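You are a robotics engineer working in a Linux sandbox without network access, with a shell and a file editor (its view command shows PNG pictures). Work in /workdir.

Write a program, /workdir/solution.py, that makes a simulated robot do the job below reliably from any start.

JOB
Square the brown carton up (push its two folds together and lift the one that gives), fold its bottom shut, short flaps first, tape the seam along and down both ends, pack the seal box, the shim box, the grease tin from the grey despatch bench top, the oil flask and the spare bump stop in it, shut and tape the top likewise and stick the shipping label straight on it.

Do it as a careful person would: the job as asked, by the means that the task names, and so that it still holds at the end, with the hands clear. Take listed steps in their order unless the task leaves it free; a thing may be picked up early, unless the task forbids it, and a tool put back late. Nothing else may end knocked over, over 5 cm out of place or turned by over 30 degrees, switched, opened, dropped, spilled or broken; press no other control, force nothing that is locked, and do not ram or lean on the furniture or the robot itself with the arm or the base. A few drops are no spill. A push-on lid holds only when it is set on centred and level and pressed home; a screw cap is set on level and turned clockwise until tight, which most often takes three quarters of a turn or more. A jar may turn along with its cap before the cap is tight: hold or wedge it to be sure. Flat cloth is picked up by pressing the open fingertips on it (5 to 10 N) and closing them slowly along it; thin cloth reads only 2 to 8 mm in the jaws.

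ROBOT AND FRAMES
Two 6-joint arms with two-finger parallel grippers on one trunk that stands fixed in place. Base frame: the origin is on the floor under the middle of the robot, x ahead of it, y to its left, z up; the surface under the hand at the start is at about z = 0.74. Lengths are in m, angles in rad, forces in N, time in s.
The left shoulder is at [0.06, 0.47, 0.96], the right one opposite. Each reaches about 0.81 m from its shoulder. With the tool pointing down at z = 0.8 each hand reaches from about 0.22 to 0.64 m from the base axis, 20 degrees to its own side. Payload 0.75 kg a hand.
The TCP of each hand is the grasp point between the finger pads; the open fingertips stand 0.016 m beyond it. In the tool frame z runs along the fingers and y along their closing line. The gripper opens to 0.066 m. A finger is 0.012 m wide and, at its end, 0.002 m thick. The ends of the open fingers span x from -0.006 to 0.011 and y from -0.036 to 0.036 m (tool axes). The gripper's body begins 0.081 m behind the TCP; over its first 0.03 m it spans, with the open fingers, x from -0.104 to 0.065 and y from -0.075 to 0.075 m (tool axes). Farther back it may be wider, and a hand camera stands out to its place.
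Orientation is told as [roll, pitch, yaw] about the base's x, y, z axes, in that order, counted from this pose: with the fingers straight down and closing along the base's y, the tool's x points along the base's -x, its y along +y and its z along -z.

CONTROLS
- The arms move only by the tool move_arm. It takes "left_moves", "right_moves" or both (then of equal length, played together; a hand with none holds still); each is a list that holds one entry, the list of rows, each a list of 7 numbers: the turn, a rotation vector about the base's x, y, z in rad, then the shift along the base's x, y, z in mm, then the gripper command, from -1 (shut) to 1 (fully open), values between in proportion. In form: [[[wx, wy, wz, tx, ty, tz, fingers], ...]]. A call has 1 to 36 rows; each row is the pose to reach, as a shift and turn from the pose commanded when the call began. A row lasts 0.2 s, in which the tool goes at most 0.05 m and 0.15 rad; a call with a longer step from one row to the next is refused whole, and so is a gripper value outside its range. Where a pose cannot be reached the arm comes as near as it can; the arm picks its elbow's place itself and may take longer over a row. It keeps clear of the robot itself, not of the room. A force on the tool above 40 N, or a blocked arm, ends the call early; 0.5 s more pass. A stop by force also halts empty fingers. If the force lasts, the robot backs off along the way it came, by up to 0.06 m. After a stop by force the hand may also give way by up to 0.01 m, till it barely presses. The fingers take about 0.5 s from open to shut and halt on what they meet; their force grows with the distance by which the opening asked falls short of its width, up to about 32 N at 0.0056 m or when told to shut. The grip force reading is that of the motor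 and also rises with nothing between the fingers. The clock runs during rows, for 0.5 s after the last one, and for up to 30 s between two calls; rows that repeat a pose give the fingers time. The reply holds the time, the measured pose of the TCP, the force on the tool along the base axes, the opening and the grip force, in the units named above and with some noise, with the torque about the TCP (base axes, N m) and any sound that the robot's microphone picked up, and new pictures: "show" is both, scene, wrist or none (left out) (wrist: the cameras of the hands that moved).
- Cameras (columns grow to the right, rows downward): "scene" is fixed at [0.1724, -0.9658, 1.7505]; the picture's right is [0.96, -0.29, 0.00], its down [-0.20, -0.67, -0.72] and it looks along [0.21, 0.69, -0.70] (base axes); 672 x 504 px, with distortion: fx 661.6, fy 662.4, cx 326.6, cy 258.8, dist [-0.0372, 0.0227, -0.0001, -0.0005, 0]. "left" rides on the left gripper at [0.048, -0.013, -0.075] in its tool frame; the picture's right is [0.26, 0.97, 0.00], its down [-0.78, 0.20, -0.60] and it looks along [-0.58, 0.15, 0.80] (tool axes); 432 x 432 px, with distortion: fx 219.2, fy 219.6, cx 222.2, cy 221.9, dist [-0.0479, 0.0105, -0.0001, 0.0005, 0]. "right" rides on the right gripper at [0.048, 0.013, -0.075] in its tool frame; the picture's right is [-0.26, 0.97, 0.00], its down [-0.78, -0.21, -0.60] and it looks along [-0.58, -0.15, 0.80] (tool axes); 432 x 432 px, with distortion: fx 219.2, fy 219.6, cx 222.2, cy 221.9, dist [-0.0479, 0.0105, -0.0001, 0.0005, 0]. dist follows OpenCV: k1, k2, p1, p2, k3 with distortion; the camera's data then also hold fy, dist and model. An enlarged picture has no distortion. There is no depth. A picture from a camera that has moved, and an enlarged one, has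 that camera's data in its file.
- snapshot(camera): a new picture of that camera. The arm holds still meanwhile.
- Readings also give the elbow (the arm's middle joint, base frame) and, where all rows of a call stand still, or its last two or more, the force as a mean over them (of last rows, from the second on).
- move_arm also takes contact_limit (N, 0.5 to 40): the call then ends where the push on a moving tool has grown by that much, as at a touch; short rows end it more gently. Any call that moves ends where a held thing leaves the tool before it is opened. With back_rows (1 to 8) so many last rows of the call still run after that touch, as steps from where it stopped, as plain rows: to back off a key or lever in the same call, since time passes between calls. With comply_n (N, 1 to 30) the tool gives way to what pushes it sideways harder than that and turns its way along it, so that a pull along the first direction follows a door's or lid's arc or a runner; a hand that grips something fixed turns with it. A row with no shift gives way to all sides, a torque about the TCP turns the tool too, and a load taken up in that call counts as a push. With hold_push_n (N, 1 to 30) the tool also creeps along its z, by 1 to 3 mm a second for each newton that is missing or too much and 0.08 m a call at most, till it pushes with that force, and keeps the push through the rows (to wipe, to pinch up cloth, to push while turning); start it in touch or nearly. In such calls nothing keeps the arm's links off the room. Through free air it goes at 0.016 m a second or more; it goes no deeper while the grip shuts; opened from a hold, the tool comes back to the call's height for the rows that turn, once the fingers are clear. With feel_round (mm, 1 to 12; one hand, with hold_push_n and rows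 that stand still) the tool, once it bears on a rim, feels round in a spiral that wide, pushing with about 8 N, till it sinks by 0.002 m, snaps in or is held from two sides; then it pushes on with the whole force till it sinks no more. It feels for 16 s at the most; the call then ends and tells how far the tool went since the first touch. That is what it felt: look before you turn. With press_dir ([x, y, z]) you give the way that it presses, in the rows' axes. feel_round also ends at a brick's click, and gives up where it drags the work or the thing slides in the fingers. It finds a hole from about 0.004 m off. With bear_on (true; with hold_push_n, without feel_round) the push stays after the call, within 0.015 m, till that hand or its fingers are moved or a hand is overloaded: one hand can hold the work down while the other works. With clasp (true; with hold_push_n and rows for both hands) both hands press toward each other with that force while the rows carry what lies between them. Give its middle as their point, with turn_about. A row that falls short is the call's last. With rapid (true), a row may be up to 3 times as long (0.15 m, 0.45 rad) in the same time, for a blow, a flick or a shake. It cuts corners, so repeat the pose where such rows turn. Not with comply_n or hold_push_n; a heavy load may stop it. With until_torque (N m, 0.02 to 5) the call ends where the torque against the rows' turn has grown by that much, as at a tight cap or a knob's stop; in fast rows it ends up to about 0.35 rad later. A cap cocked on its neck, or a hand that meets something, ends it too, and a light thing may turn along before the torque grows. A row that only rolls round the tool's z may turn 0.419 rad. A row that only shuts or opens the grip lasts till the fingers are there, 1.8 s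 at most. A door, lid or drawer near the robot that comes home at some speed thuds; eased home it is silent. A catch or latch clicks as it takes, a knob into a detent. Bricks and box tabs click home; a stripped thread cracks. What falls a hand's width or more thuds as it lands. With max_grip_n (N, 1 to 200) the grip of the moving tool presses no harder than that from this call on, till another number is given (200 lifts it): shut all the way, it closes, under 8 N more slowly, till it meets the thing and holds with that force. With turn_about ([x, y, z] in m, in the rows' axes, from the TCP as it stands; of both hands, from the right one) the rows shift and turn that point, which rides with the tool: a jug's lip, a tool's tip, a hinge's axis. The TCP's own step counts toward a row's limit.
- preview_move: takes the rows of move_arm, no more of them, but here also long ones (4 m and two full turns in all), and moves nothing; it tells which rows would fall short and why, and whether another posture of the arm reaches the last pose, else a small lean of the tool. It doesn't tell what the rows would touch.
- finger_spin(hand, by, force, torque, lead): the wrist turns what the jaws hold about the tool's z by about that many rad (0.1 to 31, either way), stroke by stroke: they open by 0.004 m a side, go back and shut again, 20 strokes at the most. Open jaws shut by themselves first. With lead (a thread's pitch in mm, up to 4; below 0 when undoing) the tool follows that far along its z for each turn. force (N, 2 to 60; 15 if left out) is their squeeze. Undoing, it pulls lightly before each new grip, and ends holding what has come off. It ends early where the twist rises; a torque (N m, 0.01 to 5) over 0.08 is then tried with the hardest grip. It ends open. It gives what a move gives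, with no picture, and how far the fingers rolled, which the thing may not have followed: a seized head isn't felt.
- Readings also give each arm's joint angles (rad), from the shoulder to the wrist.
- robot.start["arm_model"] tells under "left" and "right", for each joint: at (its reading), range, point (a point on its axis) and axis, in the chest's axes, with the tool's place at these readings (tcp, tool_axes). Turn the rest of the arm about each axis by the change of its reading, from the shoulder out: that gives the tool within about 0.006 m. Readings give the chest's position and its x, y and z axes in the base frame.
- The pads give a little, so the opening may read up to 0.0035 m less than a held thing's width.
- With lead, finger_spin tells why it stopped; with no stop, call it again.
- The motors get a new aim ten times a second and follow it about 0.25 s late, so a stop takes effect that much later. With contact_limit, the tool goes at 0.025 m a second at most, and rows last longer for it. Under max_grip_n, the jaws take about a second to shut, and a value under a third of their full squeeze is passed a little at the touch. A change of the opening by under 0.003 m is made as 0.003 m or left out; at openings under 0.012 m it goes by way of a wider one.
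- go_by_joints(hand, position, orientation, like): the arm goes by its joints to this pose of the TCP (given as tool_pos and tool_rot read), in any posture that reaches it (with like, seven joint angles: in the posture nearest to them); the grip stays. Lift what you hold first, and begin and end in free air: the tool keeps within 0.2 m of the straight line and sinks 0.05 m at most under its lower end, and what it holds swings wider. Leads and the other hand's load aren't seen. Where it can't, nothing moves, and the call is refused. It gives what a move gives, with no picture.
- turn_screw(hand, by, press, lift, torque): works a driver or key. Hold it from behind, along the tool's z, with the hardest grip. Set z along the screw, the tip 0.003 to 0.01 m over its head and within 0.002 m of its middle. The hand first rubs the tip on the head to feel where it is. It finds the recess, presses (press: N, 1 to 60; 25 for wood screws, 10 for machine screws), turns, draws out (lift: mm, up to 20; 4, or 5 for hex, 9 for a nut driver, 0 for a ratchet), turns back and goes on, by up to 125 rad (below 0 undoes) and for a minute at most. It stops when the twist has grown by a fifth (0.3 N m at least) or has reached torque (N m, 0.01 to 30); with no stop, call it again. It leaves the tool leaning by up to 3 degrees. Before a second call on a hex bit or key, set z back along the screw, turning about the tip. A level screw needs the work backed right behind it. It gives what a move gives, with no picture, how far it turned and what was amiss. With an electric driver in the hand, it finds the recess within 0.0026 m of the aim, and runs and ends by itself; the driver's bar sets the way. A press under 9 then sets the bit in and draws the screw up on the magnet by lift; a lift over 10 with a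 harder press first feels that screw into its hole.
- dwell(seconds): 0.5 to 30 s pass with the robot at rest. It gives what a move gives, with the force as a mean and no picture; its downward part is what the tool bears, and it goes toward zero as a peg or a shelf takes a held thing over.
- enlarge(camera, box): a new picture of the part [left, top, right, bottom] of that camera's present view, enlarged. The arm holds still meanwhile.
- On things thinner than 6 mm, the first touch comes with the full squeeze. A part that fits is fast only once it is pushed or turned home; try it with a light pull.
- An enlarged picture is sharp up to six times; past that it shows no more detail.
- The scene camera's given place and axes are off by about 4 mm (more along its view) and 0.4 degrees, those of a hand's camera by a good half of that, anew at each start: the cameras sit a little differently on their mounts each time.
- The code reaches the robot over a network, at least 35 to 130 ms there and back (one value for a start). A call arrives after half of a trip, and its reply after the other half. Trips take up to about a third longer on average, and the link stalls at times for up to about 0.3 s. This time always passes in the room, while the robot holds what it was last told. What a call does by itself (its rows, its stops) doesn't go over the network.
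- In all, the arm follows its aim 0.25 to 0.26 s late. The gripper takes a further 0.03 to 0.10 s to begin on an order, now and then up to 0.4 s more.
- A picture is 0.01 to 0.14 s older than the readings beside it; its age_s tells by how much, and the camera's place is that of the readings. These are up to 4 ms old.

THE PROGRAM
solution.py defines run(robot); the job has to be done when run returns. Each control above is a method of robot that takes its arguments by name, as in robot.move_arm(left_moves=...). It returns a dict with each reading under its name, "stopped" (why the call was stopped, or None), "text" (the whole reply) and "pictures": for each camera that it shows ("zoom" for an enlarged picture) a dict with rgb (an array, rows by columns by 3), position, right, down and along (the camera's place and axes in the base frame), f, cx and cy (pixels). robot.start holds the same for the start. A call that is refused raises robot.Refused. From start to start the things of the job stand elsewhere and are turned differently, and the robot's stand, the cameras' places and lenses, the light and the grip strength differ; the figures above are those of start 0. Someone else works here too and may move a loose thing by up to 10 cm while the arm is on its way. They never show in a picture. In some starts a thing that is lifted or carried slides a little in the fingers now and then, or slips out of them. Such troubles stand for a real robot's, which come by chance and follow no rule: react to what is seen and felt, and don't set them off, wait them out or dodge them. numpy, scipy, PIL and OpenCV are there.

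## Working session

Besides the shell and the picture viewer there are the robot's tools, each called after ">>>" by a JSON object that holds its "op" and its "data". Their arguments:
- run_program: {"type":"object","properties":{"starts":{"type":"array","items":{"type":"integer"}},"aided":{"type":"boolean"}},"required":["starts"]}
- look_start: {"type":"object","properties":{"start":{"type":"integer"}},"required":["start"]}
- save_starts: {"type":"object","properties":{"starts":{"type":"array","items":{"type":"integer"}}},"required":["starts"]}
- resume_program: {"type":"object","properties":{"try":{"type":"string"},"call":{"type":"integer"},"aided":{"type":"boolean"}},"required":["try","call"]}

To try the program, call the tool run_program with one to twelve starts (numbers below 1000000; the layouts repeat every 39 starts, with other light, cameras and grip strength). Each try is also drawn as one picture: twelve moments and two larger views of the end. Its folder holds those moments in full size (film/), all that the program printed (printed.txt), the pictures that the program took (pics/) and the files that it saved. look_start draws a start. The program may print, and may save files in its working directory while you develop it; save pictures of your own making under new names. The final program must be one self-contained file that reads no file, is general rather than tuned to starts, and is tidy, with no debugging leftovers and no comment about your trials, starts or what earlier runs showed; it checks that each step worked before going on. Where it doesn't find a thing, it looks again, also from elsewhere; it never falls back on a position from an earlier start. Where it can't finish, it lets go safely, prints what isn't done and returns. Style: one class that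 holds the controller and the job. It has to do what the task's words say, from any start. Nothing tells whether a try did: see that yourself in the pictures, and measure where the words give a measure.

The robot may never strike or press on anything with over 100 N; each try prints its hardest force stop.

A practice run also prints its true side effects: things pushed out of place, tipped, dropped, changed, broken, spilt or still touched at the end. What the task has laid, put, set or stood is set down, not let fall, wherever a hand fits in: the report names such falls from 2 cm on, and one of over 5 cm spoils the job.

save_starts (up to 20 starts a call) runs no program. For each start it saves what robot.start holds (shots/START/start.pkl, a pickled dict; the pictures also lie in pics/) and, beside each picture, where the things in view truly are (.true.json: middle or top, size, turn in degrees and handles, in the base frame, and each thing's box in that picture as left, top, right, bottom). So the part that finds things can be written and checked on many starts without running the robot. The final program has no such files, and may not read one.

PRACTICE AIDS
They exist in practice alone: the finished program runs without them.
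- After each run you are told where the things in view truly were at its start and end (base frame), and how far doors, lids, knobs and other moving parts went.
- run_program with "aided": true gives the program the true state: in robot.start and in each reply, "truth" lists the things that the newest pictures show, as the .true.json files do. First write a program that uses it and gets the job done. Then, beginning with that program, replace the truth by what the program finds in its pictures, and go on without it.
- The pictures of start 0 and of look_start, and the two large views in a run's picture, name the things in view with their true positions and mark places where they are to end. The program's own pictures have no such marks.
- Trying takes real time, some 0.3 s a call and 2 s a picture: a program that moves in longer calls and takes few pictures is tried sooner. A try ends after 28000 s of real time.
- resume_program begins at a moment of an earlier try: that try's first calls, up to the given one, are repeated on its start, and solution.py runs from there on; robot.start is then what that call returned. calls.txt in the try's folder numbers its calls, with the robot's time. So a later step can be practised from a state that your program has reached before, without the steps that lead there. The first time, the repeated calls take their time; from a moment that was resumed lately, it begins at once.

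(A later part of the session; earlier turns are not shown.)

```bash
cd /workdir; cat src/b_vision.py src/d_look.py
```

```text
# ---------------------------------------------------------------- pictures


def arm_foot(hand, errors):
    return shifted(turned(np.eye(4), errors[6:9], shoulder(hand)), errors[9:12])


def true_pose(hand, errors, joints):
    """True tool pose for joint readings. Errors: six joint offsets, the arm's turn and shift, its camera's."""
    return arm_foot(hand, errors) @ forward(hand, joints + errors[:6])


def camera_pose(picture):
    left, _, right = np.linalg.svd(np.array([picture["right"], picture["down"], picture["along"]], float).T)
    return pose(picture["position"], left @ right)


def straighten(picture):
    """The picture's lens matrix and its colours, free of distortion."""
    lens = np.array([[picture["f"], 0, picture["cx"]], [0, picture["f"], picture["cy"]], [0, 0, 1]])
    rgb = picture["rgb"]
    if "dist" in picture:
        real = lens + np.diag([0, picture["fy"] - picture["f"], 0])
        rgb = cv2.undistort(rgb, real, np.array(picture["dist"], float), None, lens)
    return lens, cv2.GaussianBlur(rgb.astype(np.float32), (0, 0), 0.7)


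def bench_colour(view, eye, rgb):
    """The colour of the grey bench in this view, or None if too little of it shows."""
    pixels = np.round(project(view, eye, level_grid((0.25, -0.75), (0.53, 0.35), 0.006, TABLE).reshape(-1, 3)))
    columns, rows = pixels[((pixels >= 0) & (pixels < rgb.shape[1::-1])).all(axis=1)].astype(int).T
    colours = rgb[rows, columns]
    colours = colours[(colours.min(axis=1) > np.maximum(0.75 * colours.max(axis=1), 60)) & (colours[:, 2] > 0.95 * colours[:, 0])]
    if len(colours) < 200:
        return None
    return np.median(colours[colours[:, 1] > 0.7 * np.percentile(colours[:, 1], 80)], axis=0)


def band(value, low, high, soft):
    return np.clip(np.minimum(value - low, high - value) / soft + 0.5, 0, 1)


def colour_maps(rgb):
    """A map of each colour that matters, from a picture in which the bench is 1, 1, 1."""
    hue, saturation, value = np.moveaxis(cv2.cvtColor(rgb, cv2.COLOR_RGB2HSV), 2, 0)
    hue = (hue + 60) % 360 - 60
    maps = {name: band(hue, *hues, 5) * band(saturation, *saturations, 0.1) * band(value, dark, 9, 0.15)
            for name, (hues, saturations, dark) in COLOURS.items()}
    return dict(maps, value=value, warmth=rgb[..., 0] - rgb[..., 2], dark=band(value, -1, 0.6, 0.3),
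                light=np.log(np.clip(cv2.morphologyEx(rgb.min(axis=2), cv2.MORPH_CLOSE, np.ones((5, 5))), 0.7, 1.5)))


def level_grid(low, high, step, height):
    """Points on a level plane; rows run along x and columns along y."""
    return np.stack(np.meshgrid(*[np.arange(a, b, step) for a, b in zip(low, high)], [height], indexing="ij"), -1)[:, :, 0]


def project(view, eye, points):
    local = (np.asarray(points, float) - eye[:3, 3]) @ eye[:3, :3]
    return local[..., :2] / np.maximum(local[..., 2:], 1e-3) * view["lens"][0, 0] + view["lens"][:2, 2]


def sample(image, pixels):
    return map_coordinates(image, [pixels[..., 1], pixels[..., 0]], order=1)


def fill_hull(mask, pixels):
    cv2.fillConvexPoly(mask, cv2.convexHull(np.round(np.clip(pixels, -9000, 9000) * 16).astype(np.int32)), 1, shift=4)


def silhouette(view, eye, boxes):
    mask = np.zeros(view["value"].shape, np.uint8)
    for pixels in project(view, eye, corners(boxes)):
        fill_hull(mask, pixels)
    return mask


def box_points(boxes, which, spots):
    middles, turns, halves = boxes
    return middles[which] + np.einsum("ni,nij->nj", spots * halves[which], turns[which])


def outline(view, eye, boxes):
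    """Points on the boxes' edges that lie on their common outline: boxes, spots, pixels and normals."""
    which, spots, runs = [], [], []
    for k, half in enumerate(boxes[2]):
        for axis in np.nonzero(half > 0.004)[0]:
            steps = (np.arange(int(half[axis] / 0.005) + 1) + 0.5) / (int(half[axis] / 0.005) + 1) * 2 - 1
            for corner in CUBE[CUBE[:, axis] > 0]:
                spots.append(np.where(np.arange(3) == axis, steps[:, None], corner))
                which += [k] * len(steps)
                runs += [boxes[1][k, axis]] * len(steps)
    which, spots, runs = np.array(which), np.concatenate(spots), np.array(runs)
    points = box_points(boxes, which, spots)
    pixels = project(view, eye, points)
    normals = (project(view, eye, points + 1e-3 * runs) - pixels)[:, ::-1] * [1, -1]
    normals /= np.linalg.norm(normals, axis=1)[:, None] + 1e-9
    beyond = np.einsum("nci,ni->nc", project(view, eye, corners(boxes))[which] - pixels[:, None], normals)
    normals *= -np.sign(beyond.mean(axis=1))[:, None]
    keep = (np.minimum(beyond.max(axis=1), -beyond.min(axis=1)) < 0.01) & ((points - eye[:3, 3]) @ eye[:3, 2] > 0.03)
    mask = silhouette(view, eye, boxes).astype(np.float32)
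    for off in (2, 4):
        keep &= sample(mask, pixels + off * normals) < 0.3
    keep &= sample(view["known"], pixels) > 0.99
    return which[keep], spots[keep], pixels[keep], normals[keep]


def warm_edges(view, pixels, normals, reach):
    """How far along each normal, within reach, a warm colour ends; NaN where it does not."""
    steps = np.arange(-reach - 3, reach + 3.1, 0.5)
    line = pixels[:, None] + normals[:, None] * steps[:, None]
    warmth, known = sample(view["warmth"], line), sample(view["known"], line) > 0.99
    fall = warmth[:, 4:-8] - warmth[:, 8:-4]
    fall *= known[:, :-12] & known[:, 12:] & (warmth[:, :-12] > 0.1) & (warmth[:, 12:] < 0.5 * warmth[:, :-12])
    weighted = fall / np.maximum(warmth[:, :-12], 0.2) / (1 + 0.7 * (steps[6:-6] / reach) ** 2)
    best = np.clip(weighted.argmax(axis=1), 1, fall.shape[1] - 2)
    before, peak, after = (fall[np.arange(len(best)), best + k] for k in (-1, 0, 1))
    offset = steps[6:-6][best] + np.clip(0.25 * (before - after) / np.minimum(before - 2 * peak + after, -1e-6), -1, 1)
    return np.where((peak > 0.04) & (before > 0) & (after > 0), offset, np.nan)


def fit_outline(views, scene, spread, reaches, start=None):
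    """Fits a warm coloured thing's outline to views. scene(x) gives its boxes and the cameras' poses.

    Returns x, whose parts lie about 0 by spread, and the share of the visible outline that fits.
    """
    x, spread = np.zeros(len(spread)) if start is None else np.array(start, float), np.array(spread, float)
    for reach in reaches:
        (boxes, eyes), edges, count = scene(x), [], 0
        for view, eye in zip(views, eyes):
            which, spots, pixels, normals = outline(view, eye, boxes)
            scale = view["lens"][0, 0] / np.linalg.norm(boxes[0].mean(axis=0) - eye[:3, 3])
            offsets = warm_edges(view, pixels, normals, max(2.0, round(reach * scale)))
            found = np.isfinite(offsets)
            edges.append((which[found], spots[found], (pixels + normals * offsets[:, None])[found], normals[found], scale))
            count += len(found)

        def misfit(guess):
            boxes, eyes = scene(guess)
            return np.concatenate([((project(view, eye, box_points(boxes, which, spots)) - pixels) * normals).sum(axis=1) / scale
                                   for view, eye, (which, spots, pixels, normals, scale) in zip(views, eyes, edges)])

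        for _ in range(3):
            gaps = misfit(x)
            slopes = np.array([misfit(x + step) - gaps for step in np.diag(1e-3 * spread)]).T / 1e-3
            weights = 1 / (1 + (4 * gaps / reach) ** 2) / (0.6 * reach) ** 2
            normal = slopes.T @ (weights[:, None] * slopes) + np.eye(len(x))
            x -= spread * np.linalg.solve(normal, slopes.T @ (weights * gaps) + x / spread)
    return x, np.sum(np.abs(misfit(x)) < 0.002) / max(count, 20)


def search(score, spread, rounds=7, count=60):
    """Seeks the best scoring x near 0 by ever narrower random draws."""
    chance, x, spread = np.random.default_rng(0), np.zeros(len(spread)), np.array(spread, float)
    for _ in range(rounds):
        draws = np.r_[[x], x + spread * chance.normal(size=(count, len(x)))]
        best = draws[np.argsort([-score(draw) for draw in draws])[:count // 6]]
        x, spread = best.mean(axis=0), 0.3 * spread + 0.7 * best.std(axis=0)
    return x


def fit_shape(views, eyes, boxes, colours, spread):
    """Finds x so that boxes(x) fit a thing of these colours in the views; gives x and the share of the outline that fits."""
    middle = boxes(np.zeros(len(spread)))[0].mean(axis=0)
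    worth = [(sum(view[colour] for colour in colours) - 0.5) * view["known"] * np.sum(((eye[:3, 3] - middle) / view["lens"][0, 0]) ** 2)
             for view, eye in zip(views, eyes)]

    def cover(x):
        shape = boxes(x)
        return sum(cv2.sumElems(part * silhouette(view, eye, shape))[0] for view, eye, part in zip(views, eyes, worth))

    return max((fit_outline(views, lambda x: (boxes(x), eyes), spread, (0.02, 0.01, 0.005, 0.003), start)
                for start in (None, search(cover, spread))), key=lambda fit: fit[1])


def camera_shift(views):
    """How far a hand's camera sits from its given place, judged by the open fingertips in its views."""
    value, mount = np.median([view["value"] for view in views], axis=0), np.mean([view["mount"] for view in views], axis=0)
    offsets = np.array([-4, -2, -1, 1, 2, 4])

    def contrast(shift):
        total = 0
        for side in (-1, 1):
            ends = project(views[0], shifted(mount, shift), FINGER_EDGES * [1, side, 1])
            for start, end in zip(ends, ends[1:]):
                across = offsets[:, None, None] * side * unit((end - start)[::-1] * [-1, 1])
                total += np.sum(sample(value, np.linspace(start, end, 12)[1:-1] + across).T / offsets)
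        return total

    return search(contrast, [0.003] * 3, rounds=10)


def from_above(views, eyes, names, height, low, high, step):
    """The views' mean of each named map on a level plane, the plane's points and how well each is seen."""
    grid = level_grid(low, high, step, height)
    sums, total = np.zeros((len(names), *grid.shape[:2]), np.float32), np.zeros(grid.shape[:2], np.float32)
    for view, eye in zip(views, eyes):
        pixels = project(view, eye, grid).astype(np.float32)
        distance = np.linalg.norm(grid - eye[:3, 3], axis=2)
        weight = cv2.remap(view["known"], pixels, None, cv2.INTER_LINEAR) * ((eye[2, 3] - height) / distance) ** 4
        weight *= np.minimum(view["lens"][0, 0] / distance / 1000, 1.5) ** 2
        sums += [weight * cv2.remap(view[name], pixels, None, cv2.INTER_LINEAR) for name in names]
        total += weight
    return dict(zip(names, sums / (total + 1e-4))), grid, total


def patch(shape, points):
    """Which points lie in a disc or a rectangle."""
    local = points - shape[:2]
    return np.linalg.norm(local, axis=-1) < shape[2] if len(shape) == 3 else (np.abs(local) < shape[2:]).all(axis=-1)


def match(maps, grid, pattern, angles):
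    """The best place for a pattern in maps from above: its score and its frame."""
    step = grid[1, 0, 0] - grid[0, 0, 0]
    size = max(np.linalg.norm(shape[:2]) + np.linalg.norm(shape[2:]) for _, _, shape, *_ in pattern)
    line = step * np.arange(-int(size / step), int(size / step) + 1)
    best = -np.inf, None
    for angle in angles:
        points = np.stack(np.meshgrid(line, line, indexing="ij"), -1) @ rot(Z * angle)[:2, :2]
        kernels = {}
        for name, weight, shape, *holes in pattern:
            part = patch(np.array(shape), points) & ~np.any([patch(np.array(hole), points) for hole in holes], axis=0)
            kernels[name] = kernels.get(name, 0) + weight * part / part.sum()
        score = sum(cv2.filter2D(maps[name], -1, kernel, borderType=cv2.BORDER_REPLICATE) for name, kernel in kernels.items())
        if score.max() > best[0]:
            best = score.max(), pose(grid[np.unravel_index(score.argmax(), score.shape)], rot(Z * angle))
    return best

    # ------------------------------------------------------------ looking

    def picture(self, camera, box=None):
        """A view through a camera, with the parts that the arms hide marked as not known."""
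        if box is None:
            reply = self.call("snapshot", camera=camera)
        else:
            reply = self.call("enlarge", camera=camera, box=[int(edge) for edge in box])
        picture = next(iter(reply["pictures"].values()))
        lens, rgb = straighten(picture)
        view = dict(lens=lens, camera=camera, mount=camera_pose(picture))
        if camera in SIDE:
            view.update(joints=self.joints(camera), mount=inverse(self.reading(camera)) @ view["mount"])
        eye, hidden = self.eye(view), np.zeros(rgb.shape[:2], np.uint8)
        grey = bench_colour(view, eye, rgb)
        self.grey[camera] = self.grey[camera] if grey is None else grey
        view.update(colour_maps(rgb / self.grey[camera]))
        for hand in SIDE:
            if hand == camera:
                for side in (-1, 1):
                    finger = (FINGER_HULL + self.opening(hand) / 2 * Y) * [1, side, 1]
                    fill_hull(hidden, project(view, inverse(self.tool(hand)) @ eye, finger))
                continue
            for middle, radius in zip(*arm_balls(hand, self.joints(hand), self.opening(hand))):
                depth = (middle - eye[:3, 3]) @ eye[:3, 2]
                if depth > 0.02:
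                    size = (radius + 0.015) / depth * view["lens"][0, 0]
                    cv2.circle(hidden, np.clip(project(view, eye, middle), -9000, 9000).astype(int).tolist(), int(size), 1, -1)
        hidden &= (view["value"] < 0.7) & (view["tape"] < 0.5)
        view["known"] = 1 - cv2.dilate(hidden, np.ones((5, 5))).astype(np.float32)
        return view

    def eye(self, view, errors=None):
        """Where the view's camera truly was."""
        camera = view["camera"]
        errors = (errors or self.errors)[camera]
        mount = nudged(view["mount"], errors[12:])
        return true_pose(camera, errors, view["joints"]) @ mount if camera in SIDE else mount

    def above(self, views, names, height, low, high, step):
        return from_above(views, [self.eye(view) for view in views], names, height, low, high, step)

    def facing(self, hand, place, target, roll=0.0):
        """Tool pose with the hand's camera at place and target in the part of its picture that the fingers leave free."""
        mount = self.mount[hand]
        sight = axes(mount[:3, :3] @ [0, -0.4, 1], X)
        home = unit((shoulder(hand) - place) * [1, 1, 0])
        turn = axes(np.asarray(target) - place, rot(Z * roll) @ home - 0.3 * Z) @ sight.T
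        return pose(place - turn @ mount[:3, 3], turn)

    def viewpoints(self, hand, target, places, rolls=(0, 0.6, -0.6, 1.2, -1.2), other=None):
        """Those poses for a look at target from these places that the arm can take in free air."""
        other = self.aim[OTHER[hand]] if other is None else joints_for(OTHER[hand], other)[0]
        for place in places:
            for roll in rolls:
                frame = self.facing(hand, np.array(place, float), target, roll)
                joints, margin = joints_for(hand, frame)
                if margin > 0.12 and self.clearance(hand, joints, other) > 0.035:
                    yield frame

    def look(self, hand, target, places):
        """A view of target from the first of these places that the hand can get to, as a list."""
        for frame in self.viewpoints(hand, target, places):
            self.travel(**{hand: frame})
            return [self.picture(hand)]
        return []

    def withdraw(self, *hands):
        """Takes hands up and to their own sides."""
        self.travel(**{hand: pose([0.26, 0.36 * SIDE[hand] - 0.12, 1.06], TOOL_DOWN) for hand in hands})

    def overview(self):
        """Views that together show the whole bench."""
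        views = []
        for hand, targets in (("right", [(0.42, -0.6), (0.48, -0.22)]), ("left", [(0.36, -0.04), (0.55, 0.2), (0.32, 0.28)])):
            for x, y in targets:
                places = [(x - back, y + SIDE[hand] * 0.04, z) for back in (0.06, 0.1, 0.15) for z in (1.14, 1.2)]
                views += self.look(hand, [x, y, TABLE], places)
            self.withdraw(hand)
        return views + [self.picture("scene")]

    def views_of(self, target, hands, turn=0.0):
        """Views of target by these hands, each from its own side, and by the scene camera."""
        frames = {}
        for hand in hands:
            way = bearing(shoulder(hand) - target) + SIDE[hand] * turn
            places = [target + out * heading(way + aside) + up * Z
                      for out, up in ((0.25, 0.29), (0.29, 0.26), (0.19, 0.35)) for aside in (0, 0.4, -0.4)]
            for frame in islice(self.viewpoints(hand, target, places, other=frames.get(OTHER[hand])), 1):
                frames[hand] = frame
        if frames:
            self.travel(**frames)
        return [self.picture(camera) for camera in [*frames, "scene"]]

    def calibrate(self, views):
        """Finds the flat carton and, from views of it in many postures, how the arms and cameras truly stand."""
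        views = list(views)
        maps, grid, _ = self.above(views, ["card"], TABLE + 0.007, (0.05, -0.75), (0.8, 0.25), 0.005)
        score, fold = match(maps, grid, BLANK, np.arange(-170, -9, 4) * DEG)
        if score < 0.4:
            raise Trouble("the flat carton was not found")
        middle, fold = fold[:3, 3], fold @ pose([-(LENGTH + WIDTH) / 2, 0, -0.007])
        chance = np.random.default_rng(0)
        for hand in ("right", "left"):
            places = middle + chance.uniform([-0.28, -0.3, 0.22], [0.06, 0.36, 0.42], (150, 3))
            frames = list(self.viewpoints(hand, middle, places, (-1.3, -0.6, 0, 0.6, 1.3)))
            postures = np.array([joints_for(hand, frame)[0] for frame in frames]) * [2, 2, 2, 1, 1, 0.7]
            nearest, chosen = np.linalg.norm(postures - postures.mean(axis=0), axis=1), []
            for _ in range(7):
                chosen.append(nearest.argmax())
                nearest = np.minimum(nearest, np.linalg.norm(postures - postures[chosen[-1]], axis=1))
            for k in sorted(chosen, key=lambda k: postures[k, 5]):
                self.travel(**{hand: frames[k]})
                views.append(self.picture(hand))
            self.withdraw(hand)

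        seen = {hand: np.r_[np.zeros(12), camera_shift([view for view in views if view["camera"] == hand]), 0, 0, 0] for hand in SIDE}

        def errors(x):
            return {"left": seen["left"] + x[4:22], "right": seen["right"] + x[22:40], "scene": np.r_[np.zeros(12), x[40:]]}

        def scene(x):
            corner = 2 * DEG + x[3]
            return carton_panels(lying(slid(fold, x), corner), corner), [self.eye(view, errors(x)) for view in views]

        arm = [0.012] * 3 + [0.05] * 3 + [0.007] * 3 + [0.01] * 3 + [0.0005] * 3 + [0.005] * 3
        spread = [0.05, 0.05, 0.2, 0.004] + arm + arm + [0.005] * 3 + [0.007] * 3
        x, share = fit_outline(views, scene, spread, (0.06, 0.04, 0.02, 0.01, 0.005, 0.003, 0.002))
        if share < 0.5:
            raise Trouble("the cameras' views of the flat carton do not agree")
        self.errors = errors(x)
        self.goal = {hand: self.tool(hand) for hand in SIDE}
        self.note_carton(lying(slid(fold, x), 2 * DEG), 2 * DEG, np.zeros(8))

    def note_carton(self, frame, corner, flaps):
        self.carton, self.corner, self.flaps = grounded(frame, corner, flaps), corner, np.array(flaps)
        self.blocks["carton"] = carton_block(self.carton, corner, flaps)

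    def locate(self, hands=SIDE, corner=0.1, flaps=0.05):
        """Looks where the carton is and how it is folded. Corner and flaps tell how unsure these angles are."""

        def state(x):
            angles = self.corner + x[3], self.flaps + np.r_[x[4:], np.zeros(4)]
            return grounded(slid(self.carton, x), *angles), *angles

        for turn in (0, 0.6, -0.5):
            views = self.views_of(self.carton[:3, 3], hands, turn)
            spread = np.r_[0.03, 0.03, 0.15, corner, np.broadcast_to(flaps, 4)] * (1 + 3 * abs(turn))
            x, share = fit_shape(views, [self.eye(view) for view in views], lambda x: carton_panels(*state(x)), ("card", "tape"), spread)
            if share > 0.45:
                self.note_carton(*state(x))
                return share
        raise Trouble("the carton was not found in the shape that it should have")

    def find(self, name, views, low, high, step, angles):
        """Where a thing stands on the bench within these bounds, or None."""
        length, width, height, pattern = THINGS[name]
        maps, grid, _ = self.above(views, {part[0] for part in pattern}, TABLE + height, low, high, step)
        score, frame = match(maps, grid, pattern, [0] if length == width else angles)
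        return shifted(frame, -height * Z) if score > 0.52 else None

    def find_near(self, name, views, place, within=0.13, degrees=180):
        """Finds a thing near a place and heading, first roughly and then closely, and notes where it is."""
        size, angles = THINGS[name][0] + 0.02, bearing(place[:, 0]) + np.arange(-degrees, degrees + 1, 10) * DEG
        place = self.find(name, views, place[:2, 3] - size - within, place[:2, 3] + size + within, 0.003, angles)
        if place is not None:
            angles = bearing(place[:, 0]) + np.arange(-10, 10.1) * DEG
            place = self.find(name, views, place[:2, 3] - size, place[:2, 3] + size, 0.0012, angles)
        if place is not None:
            self.places[name], self.blocks[name] = place, thing_block(name, place)
        return place

    def spot(self, name):
        """Looks for a thing from close by where it was last, then from elsewhere, then all over the bench."""
        if name in self.places:
            target = apply(self.places[name], THINGS[name][2] * Z)
            hand = min(SIDE, key=lambda hand: np.linalg.norm(target - shoulder(hand)) - 0.03 * SIDE[hand])
            way = bearing(shoulder(hand) - target)
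            for aside, height in ((0, 0.25), (1.2, 0.32), (-1.2, 0.32)):
                places = [target + out * heading(way + aside) + height * Z for out in (0.04, 0.08, 0.12, 0.17, 0.22)]
                if self.find_near(name, self.look(hand, target, places), self.places[name]) is not None:
                    return self.places[name]
        if self.find_near(name, self.overview(), pose([0.45, -0.55 if name == "tape gun" else 0, TABLE]), 0.45) is None:
            raise Trouble(f"the {name} was not found")
        return self.places[name]
```

```bash
cd /workdir; cat src/e_bench.py; echo ------; cat src/h_job.py
```

```text
    # ------------------------------------------------------------ the bench and the places for the work

    def survey(self):
        """Finds the carton, the bench's edges, the leaflet's board and everything else."""
        views = self.overview()
        self.calibrate(views)
        maps, grid, _ = self.above(views, ["card", "grey", "light"], TABLE, (0.12, -0.6), (0.85, 0.6), 0.004)
        top, step = np.maximum(maps["card"], maps["grey"]), [1, 1, 1, -1, -1, -1]
        self.near_edge = grid[np.convolve(top[:70, 25:200].mean(axis=1), step, "valid").argmax() + 3, 0, 0]
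        self.left_edge = grid[0, np.convolve(top[50:120, 190:].mean(axis=0), step, "valid").argmin() + 193, 1]
        foot = match({name: maps[name][90:, :225] for name in maps}, grid[90:, :225], BOARD, np.arange(-15, 16, 2) * DEG)[1]
        self.blocks["board"] = board(foot, 0.215)
        for name in THINGS:
            if self.find_near(name, views, pose([0.45, -0.6 if name == "tape gun" else 0.1, TABLE]), 0.35) is None:
                self.spot(name)
        del self.blocks["unseen"]

    def sweep(self, poses, points):
        """Balls that cover these hand poses and carton points, and the arms' least margin."""
        middles, radii, least = [np.reshape(points, (-1, 3))], [np.full(np.size(points) // 3, 0.005)], np.inf
        for hand, frame in poses:
            joints, margin = joints_for(hand, frame)
            balls = arm_balls(hand, joints)
            middles, radii, least = middles + [balls[0]], radii + [balls[1]], min(least, margin)
        return np.concatenate(middles), np.concatenate(radii), least

    def best_place(self, places, needs, fixed=("label", "tape gun", "board", "stand")):
        """The first of the places where the work has room and is within reach, else the one that comes nearest to it."""
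        best = -np.inf, None, None
        for place in places:
            middles, radii, margin = self.sweep(*needs(place))
            gap = min((block_gap(self.blocks[name], middles) - radii).min() for name in fixed)
            merit = min(gap, margin / 7, 0.02)
            if merit > best[0] + 0.001:
                best = merit, place, (middles, radii)
            if merit >= 0.02:
                break
        return best[1:]

    def places_near(self, x, y, degrees, height, turns):
        """Frames on the bench about a wanted one, nearest first."""
        steps = product((0, 0.02, 0.04, -0.02), np.arange(-0.18, 0.07, 0.02), turns)
        steps = sorted(steps, key=lambda step: np.linalg.norm(np.array(step) * [1.3, 1, 0.003]))
        return [standing(x + dx, y + dy, (degrees + turn) * DEG, height) for dx, dy, turn in steps]

    def plan(self):
        """Chooses the places for squaring, taping and packing, and notes what part of the bench they take."""

        def clasps(frames, spot, tilt, roll=1):
            return [(hand, at_end_wall(hand, frame, spot, tilt * DEG, 0.03, roll)) for frame in frames for hand in SIDE]

        def squaring(fold):
            poses = [("left", at_left_fold(fold, -0.02, 0, 51 * DEG)), ("right", at_right_fold(fold, 0, -0.015)),
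                     ("right", hooked(fold, 20 * DEG, -0.02)), ("right", hooked(fold, 137 * DEG))]
            way, spot = standing_up(lying(fold, np.pi / 2))
            points = [carton_points(lying(fold, corner), corner) for corner in np.array([2, 135]) * DEG]
            return poses + clasps(way[::2], spot, 0, -1) + clasps(way[-1:], spot, 20, -1), points

        def taping(low):
            poses, held = [], gun_grasp(52)
            for carton in (low, shifted(low, FLAP[0] * Z - CARD * Z)):
                poses += [(hand, round_flap(hand, carton)) for hand in SIDE]
                poses += [(hand, on(hand, carton, degrees)) for hand in SIDE
                          for on, degrees in ((on_short_flap, 0), (on_short_flap, 150), (on_long_flap, 0), (on_long_flap, 90))]
                poses += [("left", beside_seam(carton, 0)), ("right", gun_frame(carton, 0.14, 0, 90) @ held)]
                poses += [("right", gun_frame(carton, x, z, dip) @ held) for x, z, dip in ((0.14, 0.1, 90), (-0.15, 0, 35), (-0.16, 0, 56))]
            gun = [apply(gun_frame(low, x, 0, dip), GUN_BALLS[:, :3] + [0.02, 0.04, 0]) for x, dip in ((0.14, 90), (-0.16, 56))]
            return poses, np.concatenate([carton_points(low, flaps=np.r_[OPEN, SHUT]), *gun])

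        def packing(carton):
            poses = [("left", shifted(in_slot(carton, name), rise * Z)) for name in SLOTS for rise in (0, 0.1)]
            way, spot = turning_over(carton, carton)
            poses += clasps(way[-1:], spot, -25, -1) + clasps(way[7:8], spot, 0, -1)
            return poses, carton_points(carton, flaps=np.r_[OPEN, SHUT])

        edge = self.near_edge
        self.fold_place, first = self.best_place(self.places_near(max(0.37, edge + 0.11), 0.04, -90, 0, (0, 8, -8, 16, -16)), squaring)
        self.work_place, second = self.best_place(self.places_near(max(0.35, edge + 0.12), -0.1, -38, ON_END, (0, 8, -8, -16)), taping)
        self.pack_place, third = self.best_place(self.places_near(max(0.35, edge + 0.13), -0.05, -75, ON_END, (0, 6, -8, -16)), packing)
        stood = standing_up(lying(self.fold_place, np.pi / 2))[0][-1]
        points = [carton_points(lying(fold, 0.03), 0.03) for fold in self.drag_way()]
        points += [carton_points(blend(*ends, share)) for ends in ((stood, self.work_place), (self.pack_place, self.work_place))
                   for share in (0, 0.3, 0.6)]
        middles, radii = (np.concatenate(parts) for parts in zip(first, second, third, self.sweep([], points)[:2]))
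        low = middles[:, 2] - radii < TABLE + 0.05
        self.taken = middles[low, :2], radii[low]

    def spare_room(self, name, place):
        """How far an item at this place is from the part of the bench that the work takes."""
        middles, radii = self.taken
        frame, half = thing_block(name, place)
        return (block_gap((frame, half), np.c_[middles, np.full(len(radii), frame[2, 3])]) - radii).min()

    # ------------------------------------------------------------ items

    def merit(self, hand, frame, blocks):
        """How well a hand can get to a pose among blocks: its least gap or joint margin, in m, up to 12 mm."""
        joints, margin = joints_for(hand, frame)
        if margin < 0:
            return margin
        middles, radii = arm_balls(hand, joints)
        gap = min((block_gap(block, middles) - radii).min() for block in blocks)
        return min(gap, margin / 10, joints_for(hand, leaned(hand, shifted(frame, 0.06 * Z)), joints)[1] / 5, 0.012)

    def around(self, name, **instead):
        """The blocks round a thing; the hands' fingertips may come down to the bench and to flat card."""
        blocks = {**self.blocks, **instead}
        return [(shifted(frame, -0.01 * Z), half) if other == "bench" or other == "carton" and min(half) < 0.01 else (frame, half)
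                for other, (frame, half) in blocks.items() if other != name]

    def grasps(self, name, hand, place, leans, blocks):
        """Usable tool poses round an item at this place, the most fitting first."""
        length, width, height, _ = THINGS[name]
        middle = np.array([-0.008 * (name == "oil flask"), 0, height / 2])
        home = bearing(place[:3, 3] - shoulder(hand)) - bearing(place[:, 0])
        turns = home + np.arange(0, 360, 20) * DEG if length == width else np.array([0, np.pi])
        found = []
        for lean, tilt, turn in product(leans, (0, 12, -12) if length != width else [0], turns):
            grasp = pose(middle, rot(Z * turn) @ hand_axes(lean, tilt)) @ pose(-FINGERTIP)
            merit = self.merit(hand, place @ grasp, blocks)
            if merit > -0.002:
                found.append((merit - 2e-4 * (abs(lean - leans[0]) + abs(tilt)) - 1e-3 * abs(wrap(turn - home)), grasp))
        return [grasp for _, grasp in sorted(found, key=lambda entry: -entry[0])]

    def packing_grasps(self, name, place, offsets=(0, 10, -10, 20, -20)):
        """Grasps by which an item can be set level into the carton when that stands ready for packing."""
        blocks = self.around(name, carton=carton_block(self.pack_place, np.pi / 2, np.r_[OPEN, SHUT]))
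        return self.grasps(name, "left", place, SLOTS[name][2] + np.array(offsets), blocks)

    def pick(self, name, hand, choose, force):
        """Grips a thing by the grasp that choose gives for its place, with a last look on the way down."""
        for _ in range(4):
            place = self.places[name]
            grasp = choose(place)
            self.travel(grip={hand: 1}, **{hand: place @ grasp @ pose(-0.09 * Z)})
            if self.find_near(name, [self.picture(hand)], place, 0.02, 10) is None:
                self.spot(name)
            elif np.abs(difference(place, self.places[name]) * [1, 1, 0, 0, 0, 0.1]).max() < 0.015:
                break
        else:
            raise Trouble(f"the {name} is not where it was seen")
        target = self.places[name] @ grasp
        self.move(free=[hand], **{hand: target @ pose(-0.045 * Z)})
        self.settle(hand)
        self.move(speed=0.05, **{hand: target})
        self.move(grip={hand: -1}, rest=7, options={"max_grip_n": force})
        self.held[hand] = name, inverse(self.tool(hand)) @ self.places[name]
        del self.blocks[name]

    def holds(self, hand):
        """Whether the jaws stand at the width of what they should hold."""
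        name = self.held[hand][0]
        return -0.011 < self.opening(hand) - (0.022 if name == "tape gun" else 2 * THINGS[name][1]) < 0.005

    def take_item(self, name, hand, choose):
        """Picks an item up, after a look at how it sits between the fingers."""
        self.pick(name, hand, choose, 10)
        meant = self.held[hand][1]
        place = self.find_near(name, [self.picture(hand)], self.places[name], 0.02, 20)
        self.blocks.pop(name, None)
        if place is not None:
            self.held[hand] = name, inverse(self.tool(hand)) @ place
        if not self.holds(hand) or np.linalg.norm((self.held[hand][1] - meant)[:3, 3]) > 0.015:
            self.release(hand)
            raise Trouble(f"the {name} was not gripped properly")
        self.move(speed=0.1, free=[hand], **{hand: self.raised(hand, 0.07)})

    def release(self, hand, gap=0.008):
        """Opens the jaws a little, and notes where the thing now stands."""
        name, frame = self.held.pop(hand)
        place = self.tool(hand) @ frame
        self.places[name] = standing(*place[:2, 3], bearing(place[:, 0]), 0)
        self.blocks[name] = thing_block(name, self.places[name])
        self.move(grip={hand: min(1.0, (self.opening(hand) + gap + 0.002) / 0.033 - 1)}, rest=3)

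    def set_down(self, hand, place):
        """Sets what the hand holds down on the bench."""
        name, frame = self.held[hand]
        target = shifted(place @ inverse(frame), 0.001 * Z)
        self.travel(**{hand: leaned(hand, shifted(target, 0.07 * Z))})
        self.move(free=[hand], **{hand: shifted(target, 0.02 * Z)})
        self.move(speed=0.02, **{hand: target})
        if not self.holds(hand):
            raise Trouble(f"the {name} slipped out")
        self.release(hand, 0.016)
        self.move(free=[hand], speed=0.1, **{hand: [self.back_off(hand, 0.04), leaned(hand, shifted(self.back_off(hand, 0.04), 0.05 * Z))]})

    def ready(self, name, place):
        return self.spare_room(name, place) > 0.015 and len(self.packing_grasps(name, place)) > 0

    def parking(self, name, hand, grasp, final=True):
        """A free place for an item held by this grasp: out of the work's way if final, else just nearer to the left arm."""
        size, blocks = THINGS[name][0], self.around(name)
        spots = level_grid((max(self.near_edge, 0.2) + size + 0.01, -0.2), (0.66, self.left_edge - size - 0.005), 0.02, TABLE).reshape(-1, 3)
        others = [block for other, block in self.blocks.items() if other not in (name, "bench")]
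        free = np.min([block_gap(block, spots + 0.01 * Z) for block in others], axis=0) - size
        away = (np.linalg.norm(spots[:, None, :2] - self.taken[0], axis=2) - self.taken[1]).min(axis=1) - size
        far = np.linalg.norm((spots - shoulder("left"))[:, :2], axis=1)
        now = np.linalg.norm((self.places[name][:3, 3] - shoulder("left"))[:2])
        usable = (free > 0.012) & (away > 0.005 if final else far < now - 0.06)
        worth = np.minimum(free, 0.035) + final * np.minimum(away, 0.04) - (0.1 if final else 1) * np.abs(far - 0.35)
        for k in sorted(np.nonzero(usable)[0], key=lambda k: -worth[k])[:60]:
            home = bearing(spots[k] - shoulder(hand)) - bearing(-grasp[:, 0])
            for turn in (0, 0.7, -0.7, 1.5, -1.5, 2.3, -2.3):
                place = standing(*spots[k, :2], home + turn, 0)
                if self.merit(hand, place @ grasp, blocks) > 0.006 and (not final or self.ready(name, place)):
                    return place
        return None

    def park(self, name):
        """Moves an item out of the work's way, or at least towards the left arm."""
        self.spot(name)
        if self.ready(name, self.places[name]):
            return
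        lean = SLOTS[name][2]
        for final, (hand, leans) in product((True, False), (("left", [max(lean, 0), 10, 25, 40, 50, -20]), ("right", [45, 30, 15, 0]))):
            for grasp in self.grasps(name, hand, self.places[name], leans, self.around(name))[:4]:
                place = self.parking(name, hand, grasp, final)
                if place is not None:
                    self.withdraw(OTHER[hand])
                    self.take_item(name, hand, lambda seen: self.checked(name, hand, seen, grasp))
                    return self.set_down(hand, place)
        raise Trouble(f"there is no way to move the {name} aside")

    def checked(self, name, hand, place, grasp):
        if self.merit(hand, place @ grasp, self.around(name)) < -0.006:
            raise Trouble(f"the {name} cannot be gripped as planned")
        return grasp

    def clear_bench(self):
        """Moves aside the items that are in the work's way or that could not be packed from where they are."""
        for _ in range(4):
            names = [name for name in SLOTS if not self.ready(name, self.places[name])]
            for name in sorted(names, key=lambda name: -self.places[name][1, 3]):
                try:
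                    self.park(name)
                except Trouble as trouble:
                    self.recover(trouble)
        for name in SLOTS:
            if self.spare_room(name, self.places[name]) < 0:
                raise Trouble(f"the {name} is still in the way")
------

    # ------------------------------------------------------------ packing and labelling

    def pack(self, name):
        """Sets an item down at its place in the carton."""

        def choose(place):
            for grasp in self.packing_grasps(name, place):
                return grasp
            raise Trouble(f"the {name} cannot be gripped for packing")

        self.spot(name)
        if not self.packing_grasps(name, self.places[name]):
            self.park(name)
        self.take_item(name, "left", choose)
        target = in_slot(self.carton, name, self.held["left"][1])
        over = [shifted(target, 0.12 * Z), leaned("left", shifted(target, 0.22 * Z))]
        self.travel(left=over[1])
        self.move(free=["left"], speed=0.1, left=over[0])
        self.settle("left")
        self.move(speed=0.06, left=shifted(target, 0.015 * Z))
        self.move(speed=0.02, left=target)
        if not self.holds("left"):
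            raise Trouble(f"the {name} slipped out")
        self.release("left")
        del self.blocks[name]
        self.move(free=["left"], speed=0.08, left=over)

    def take_label(self):
        label = self.spot("label")
        self.travel(grip={"left": -0.3}, left=at_label(label, 0.04))
        self.settle("left")
        self.move(speed=0.05, free=["left"], left=at_label(label))
        self.settle("left")
        self.move(grip={"left": -1}, rest=5, options={"max_grip_n": 200})
        self.move(speed=0.04, left=[at_label(label, 0.01, 0.02), at_label(label, 0.03, 0.08)])
        self.move(free=["left"], left=at_label(label, 0.05, 0.2))

    def stick_label(self):
        """Lays the label lengthwise on the carton's top and presses it on."""
        carton = self.carton
        self.travel(left=laying_label(carton, -0.021, 0.14))
        self.move(free=["left"], left=laying_label(carton, -0.021, 0.09))
        self.settle("left")
        self.move(speed=0.04, left=[laying_label(carton, x, z) for x, z in ((-0.021, 0.06), (-0.029, 0.04), (-0.036, 0.02), (-0.039, 0.008))])
        self.travel(grip={"right": -1}, right=dabbing(carton, 0.04, 0, 0.03))
        self.move(speed=0.025, right=dabbing(carton, 0.04, 0, -0.008))
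        self.move(grip={"left": -0.7}, rest=3)
        self.move(speed=0.03, left=laying_label(carton, -0.065, 0.014))
        self.move(free=["left"], left=laying_label(carton, -0.12, 0.06))
        for x, y in ((0, 0), (-0.04, 0), (-0.04, 0.022), (0.04, 0.022), (0.04, -0.022), (-0.04, -0.022)):
            self.move(speed=0.06, free=["right"], right=[shifted(self.goal["right"], 0.025 * Z), dabbing(carton, x, y, 0.012)])
            self.move(speed=0.025, right=dabbing(carton, x, y, -0.008))
        self.move(free=["right"], right=self.raised("right", 0.08))

    # ------------------------------------------------------------ the job

    def recover(self, trouble):
        """Gets both hands free and empty after a step went wrong."""
        print("Trying again:", trouble)
        for hand in SIDE:
            if hand in self.held and not self.holds(hand):
                del self.held[hand]
            start = self.goal[hand] if hand in self.held else self.back_off(hand, 0.015)
            self.move(speed=0.06, free=[hand], **{hand: [start, leaned(hand, shifted(start, 0.06 * Z))]})
        for hand, (name, _) in list(self.held.items()):
            if name == "tape gun":
                self.return_gun()
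            else:
                self.set_down(hand, self.places[name])

    def attempt(self, step, *arguments):
        """Does a step, and begins it anew if it goes wrong."""
        for _ in range(2):
            try:
                return step(*arguments)
            except Trouble as trouble:
                self.recover(trouble)
        return step(*arguments)

    def prepare(self):
        self.survey()
        self.plan()

    def to_work_place(self):
        self.shift(self.work_place)

    def to_pack_place(self):
        self.locate(corner=0.03, flaps=0.02)
        self.shift(self.pack_place, 0.03)

    def label(self):
        self.take_label()
        self.stick_label()

    def steps(self):
        return [("survey", self.prepare), ("clear", self.clear_bench), ("square", self.square), ("stand", self.stand_up),
                ("short1", self.fold_short_flaps), ("place1", self.to_work_place), ("long1", self.fold_long_flaps),
                ("gun1", self.take_gun), ("sight1", self.sight_gun), ("bottom", self.run_tape), ("return1", self.return_gun),
                ("back", self.to_pack_place), ("turn", self.turn_over), *[(name.split()[0], self.pack, name) for name in SLOTS],
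                ("short2", self.fold_short_flaps), ("place2", self.to_work_place), ("long2", self.fold_long_flaps),
                ("gun2", self.take_gun), ("sight2", self.sight_gun), ("top", self.run_tape), ("return2", self.return_gun),
                ("label", self.label)]
```

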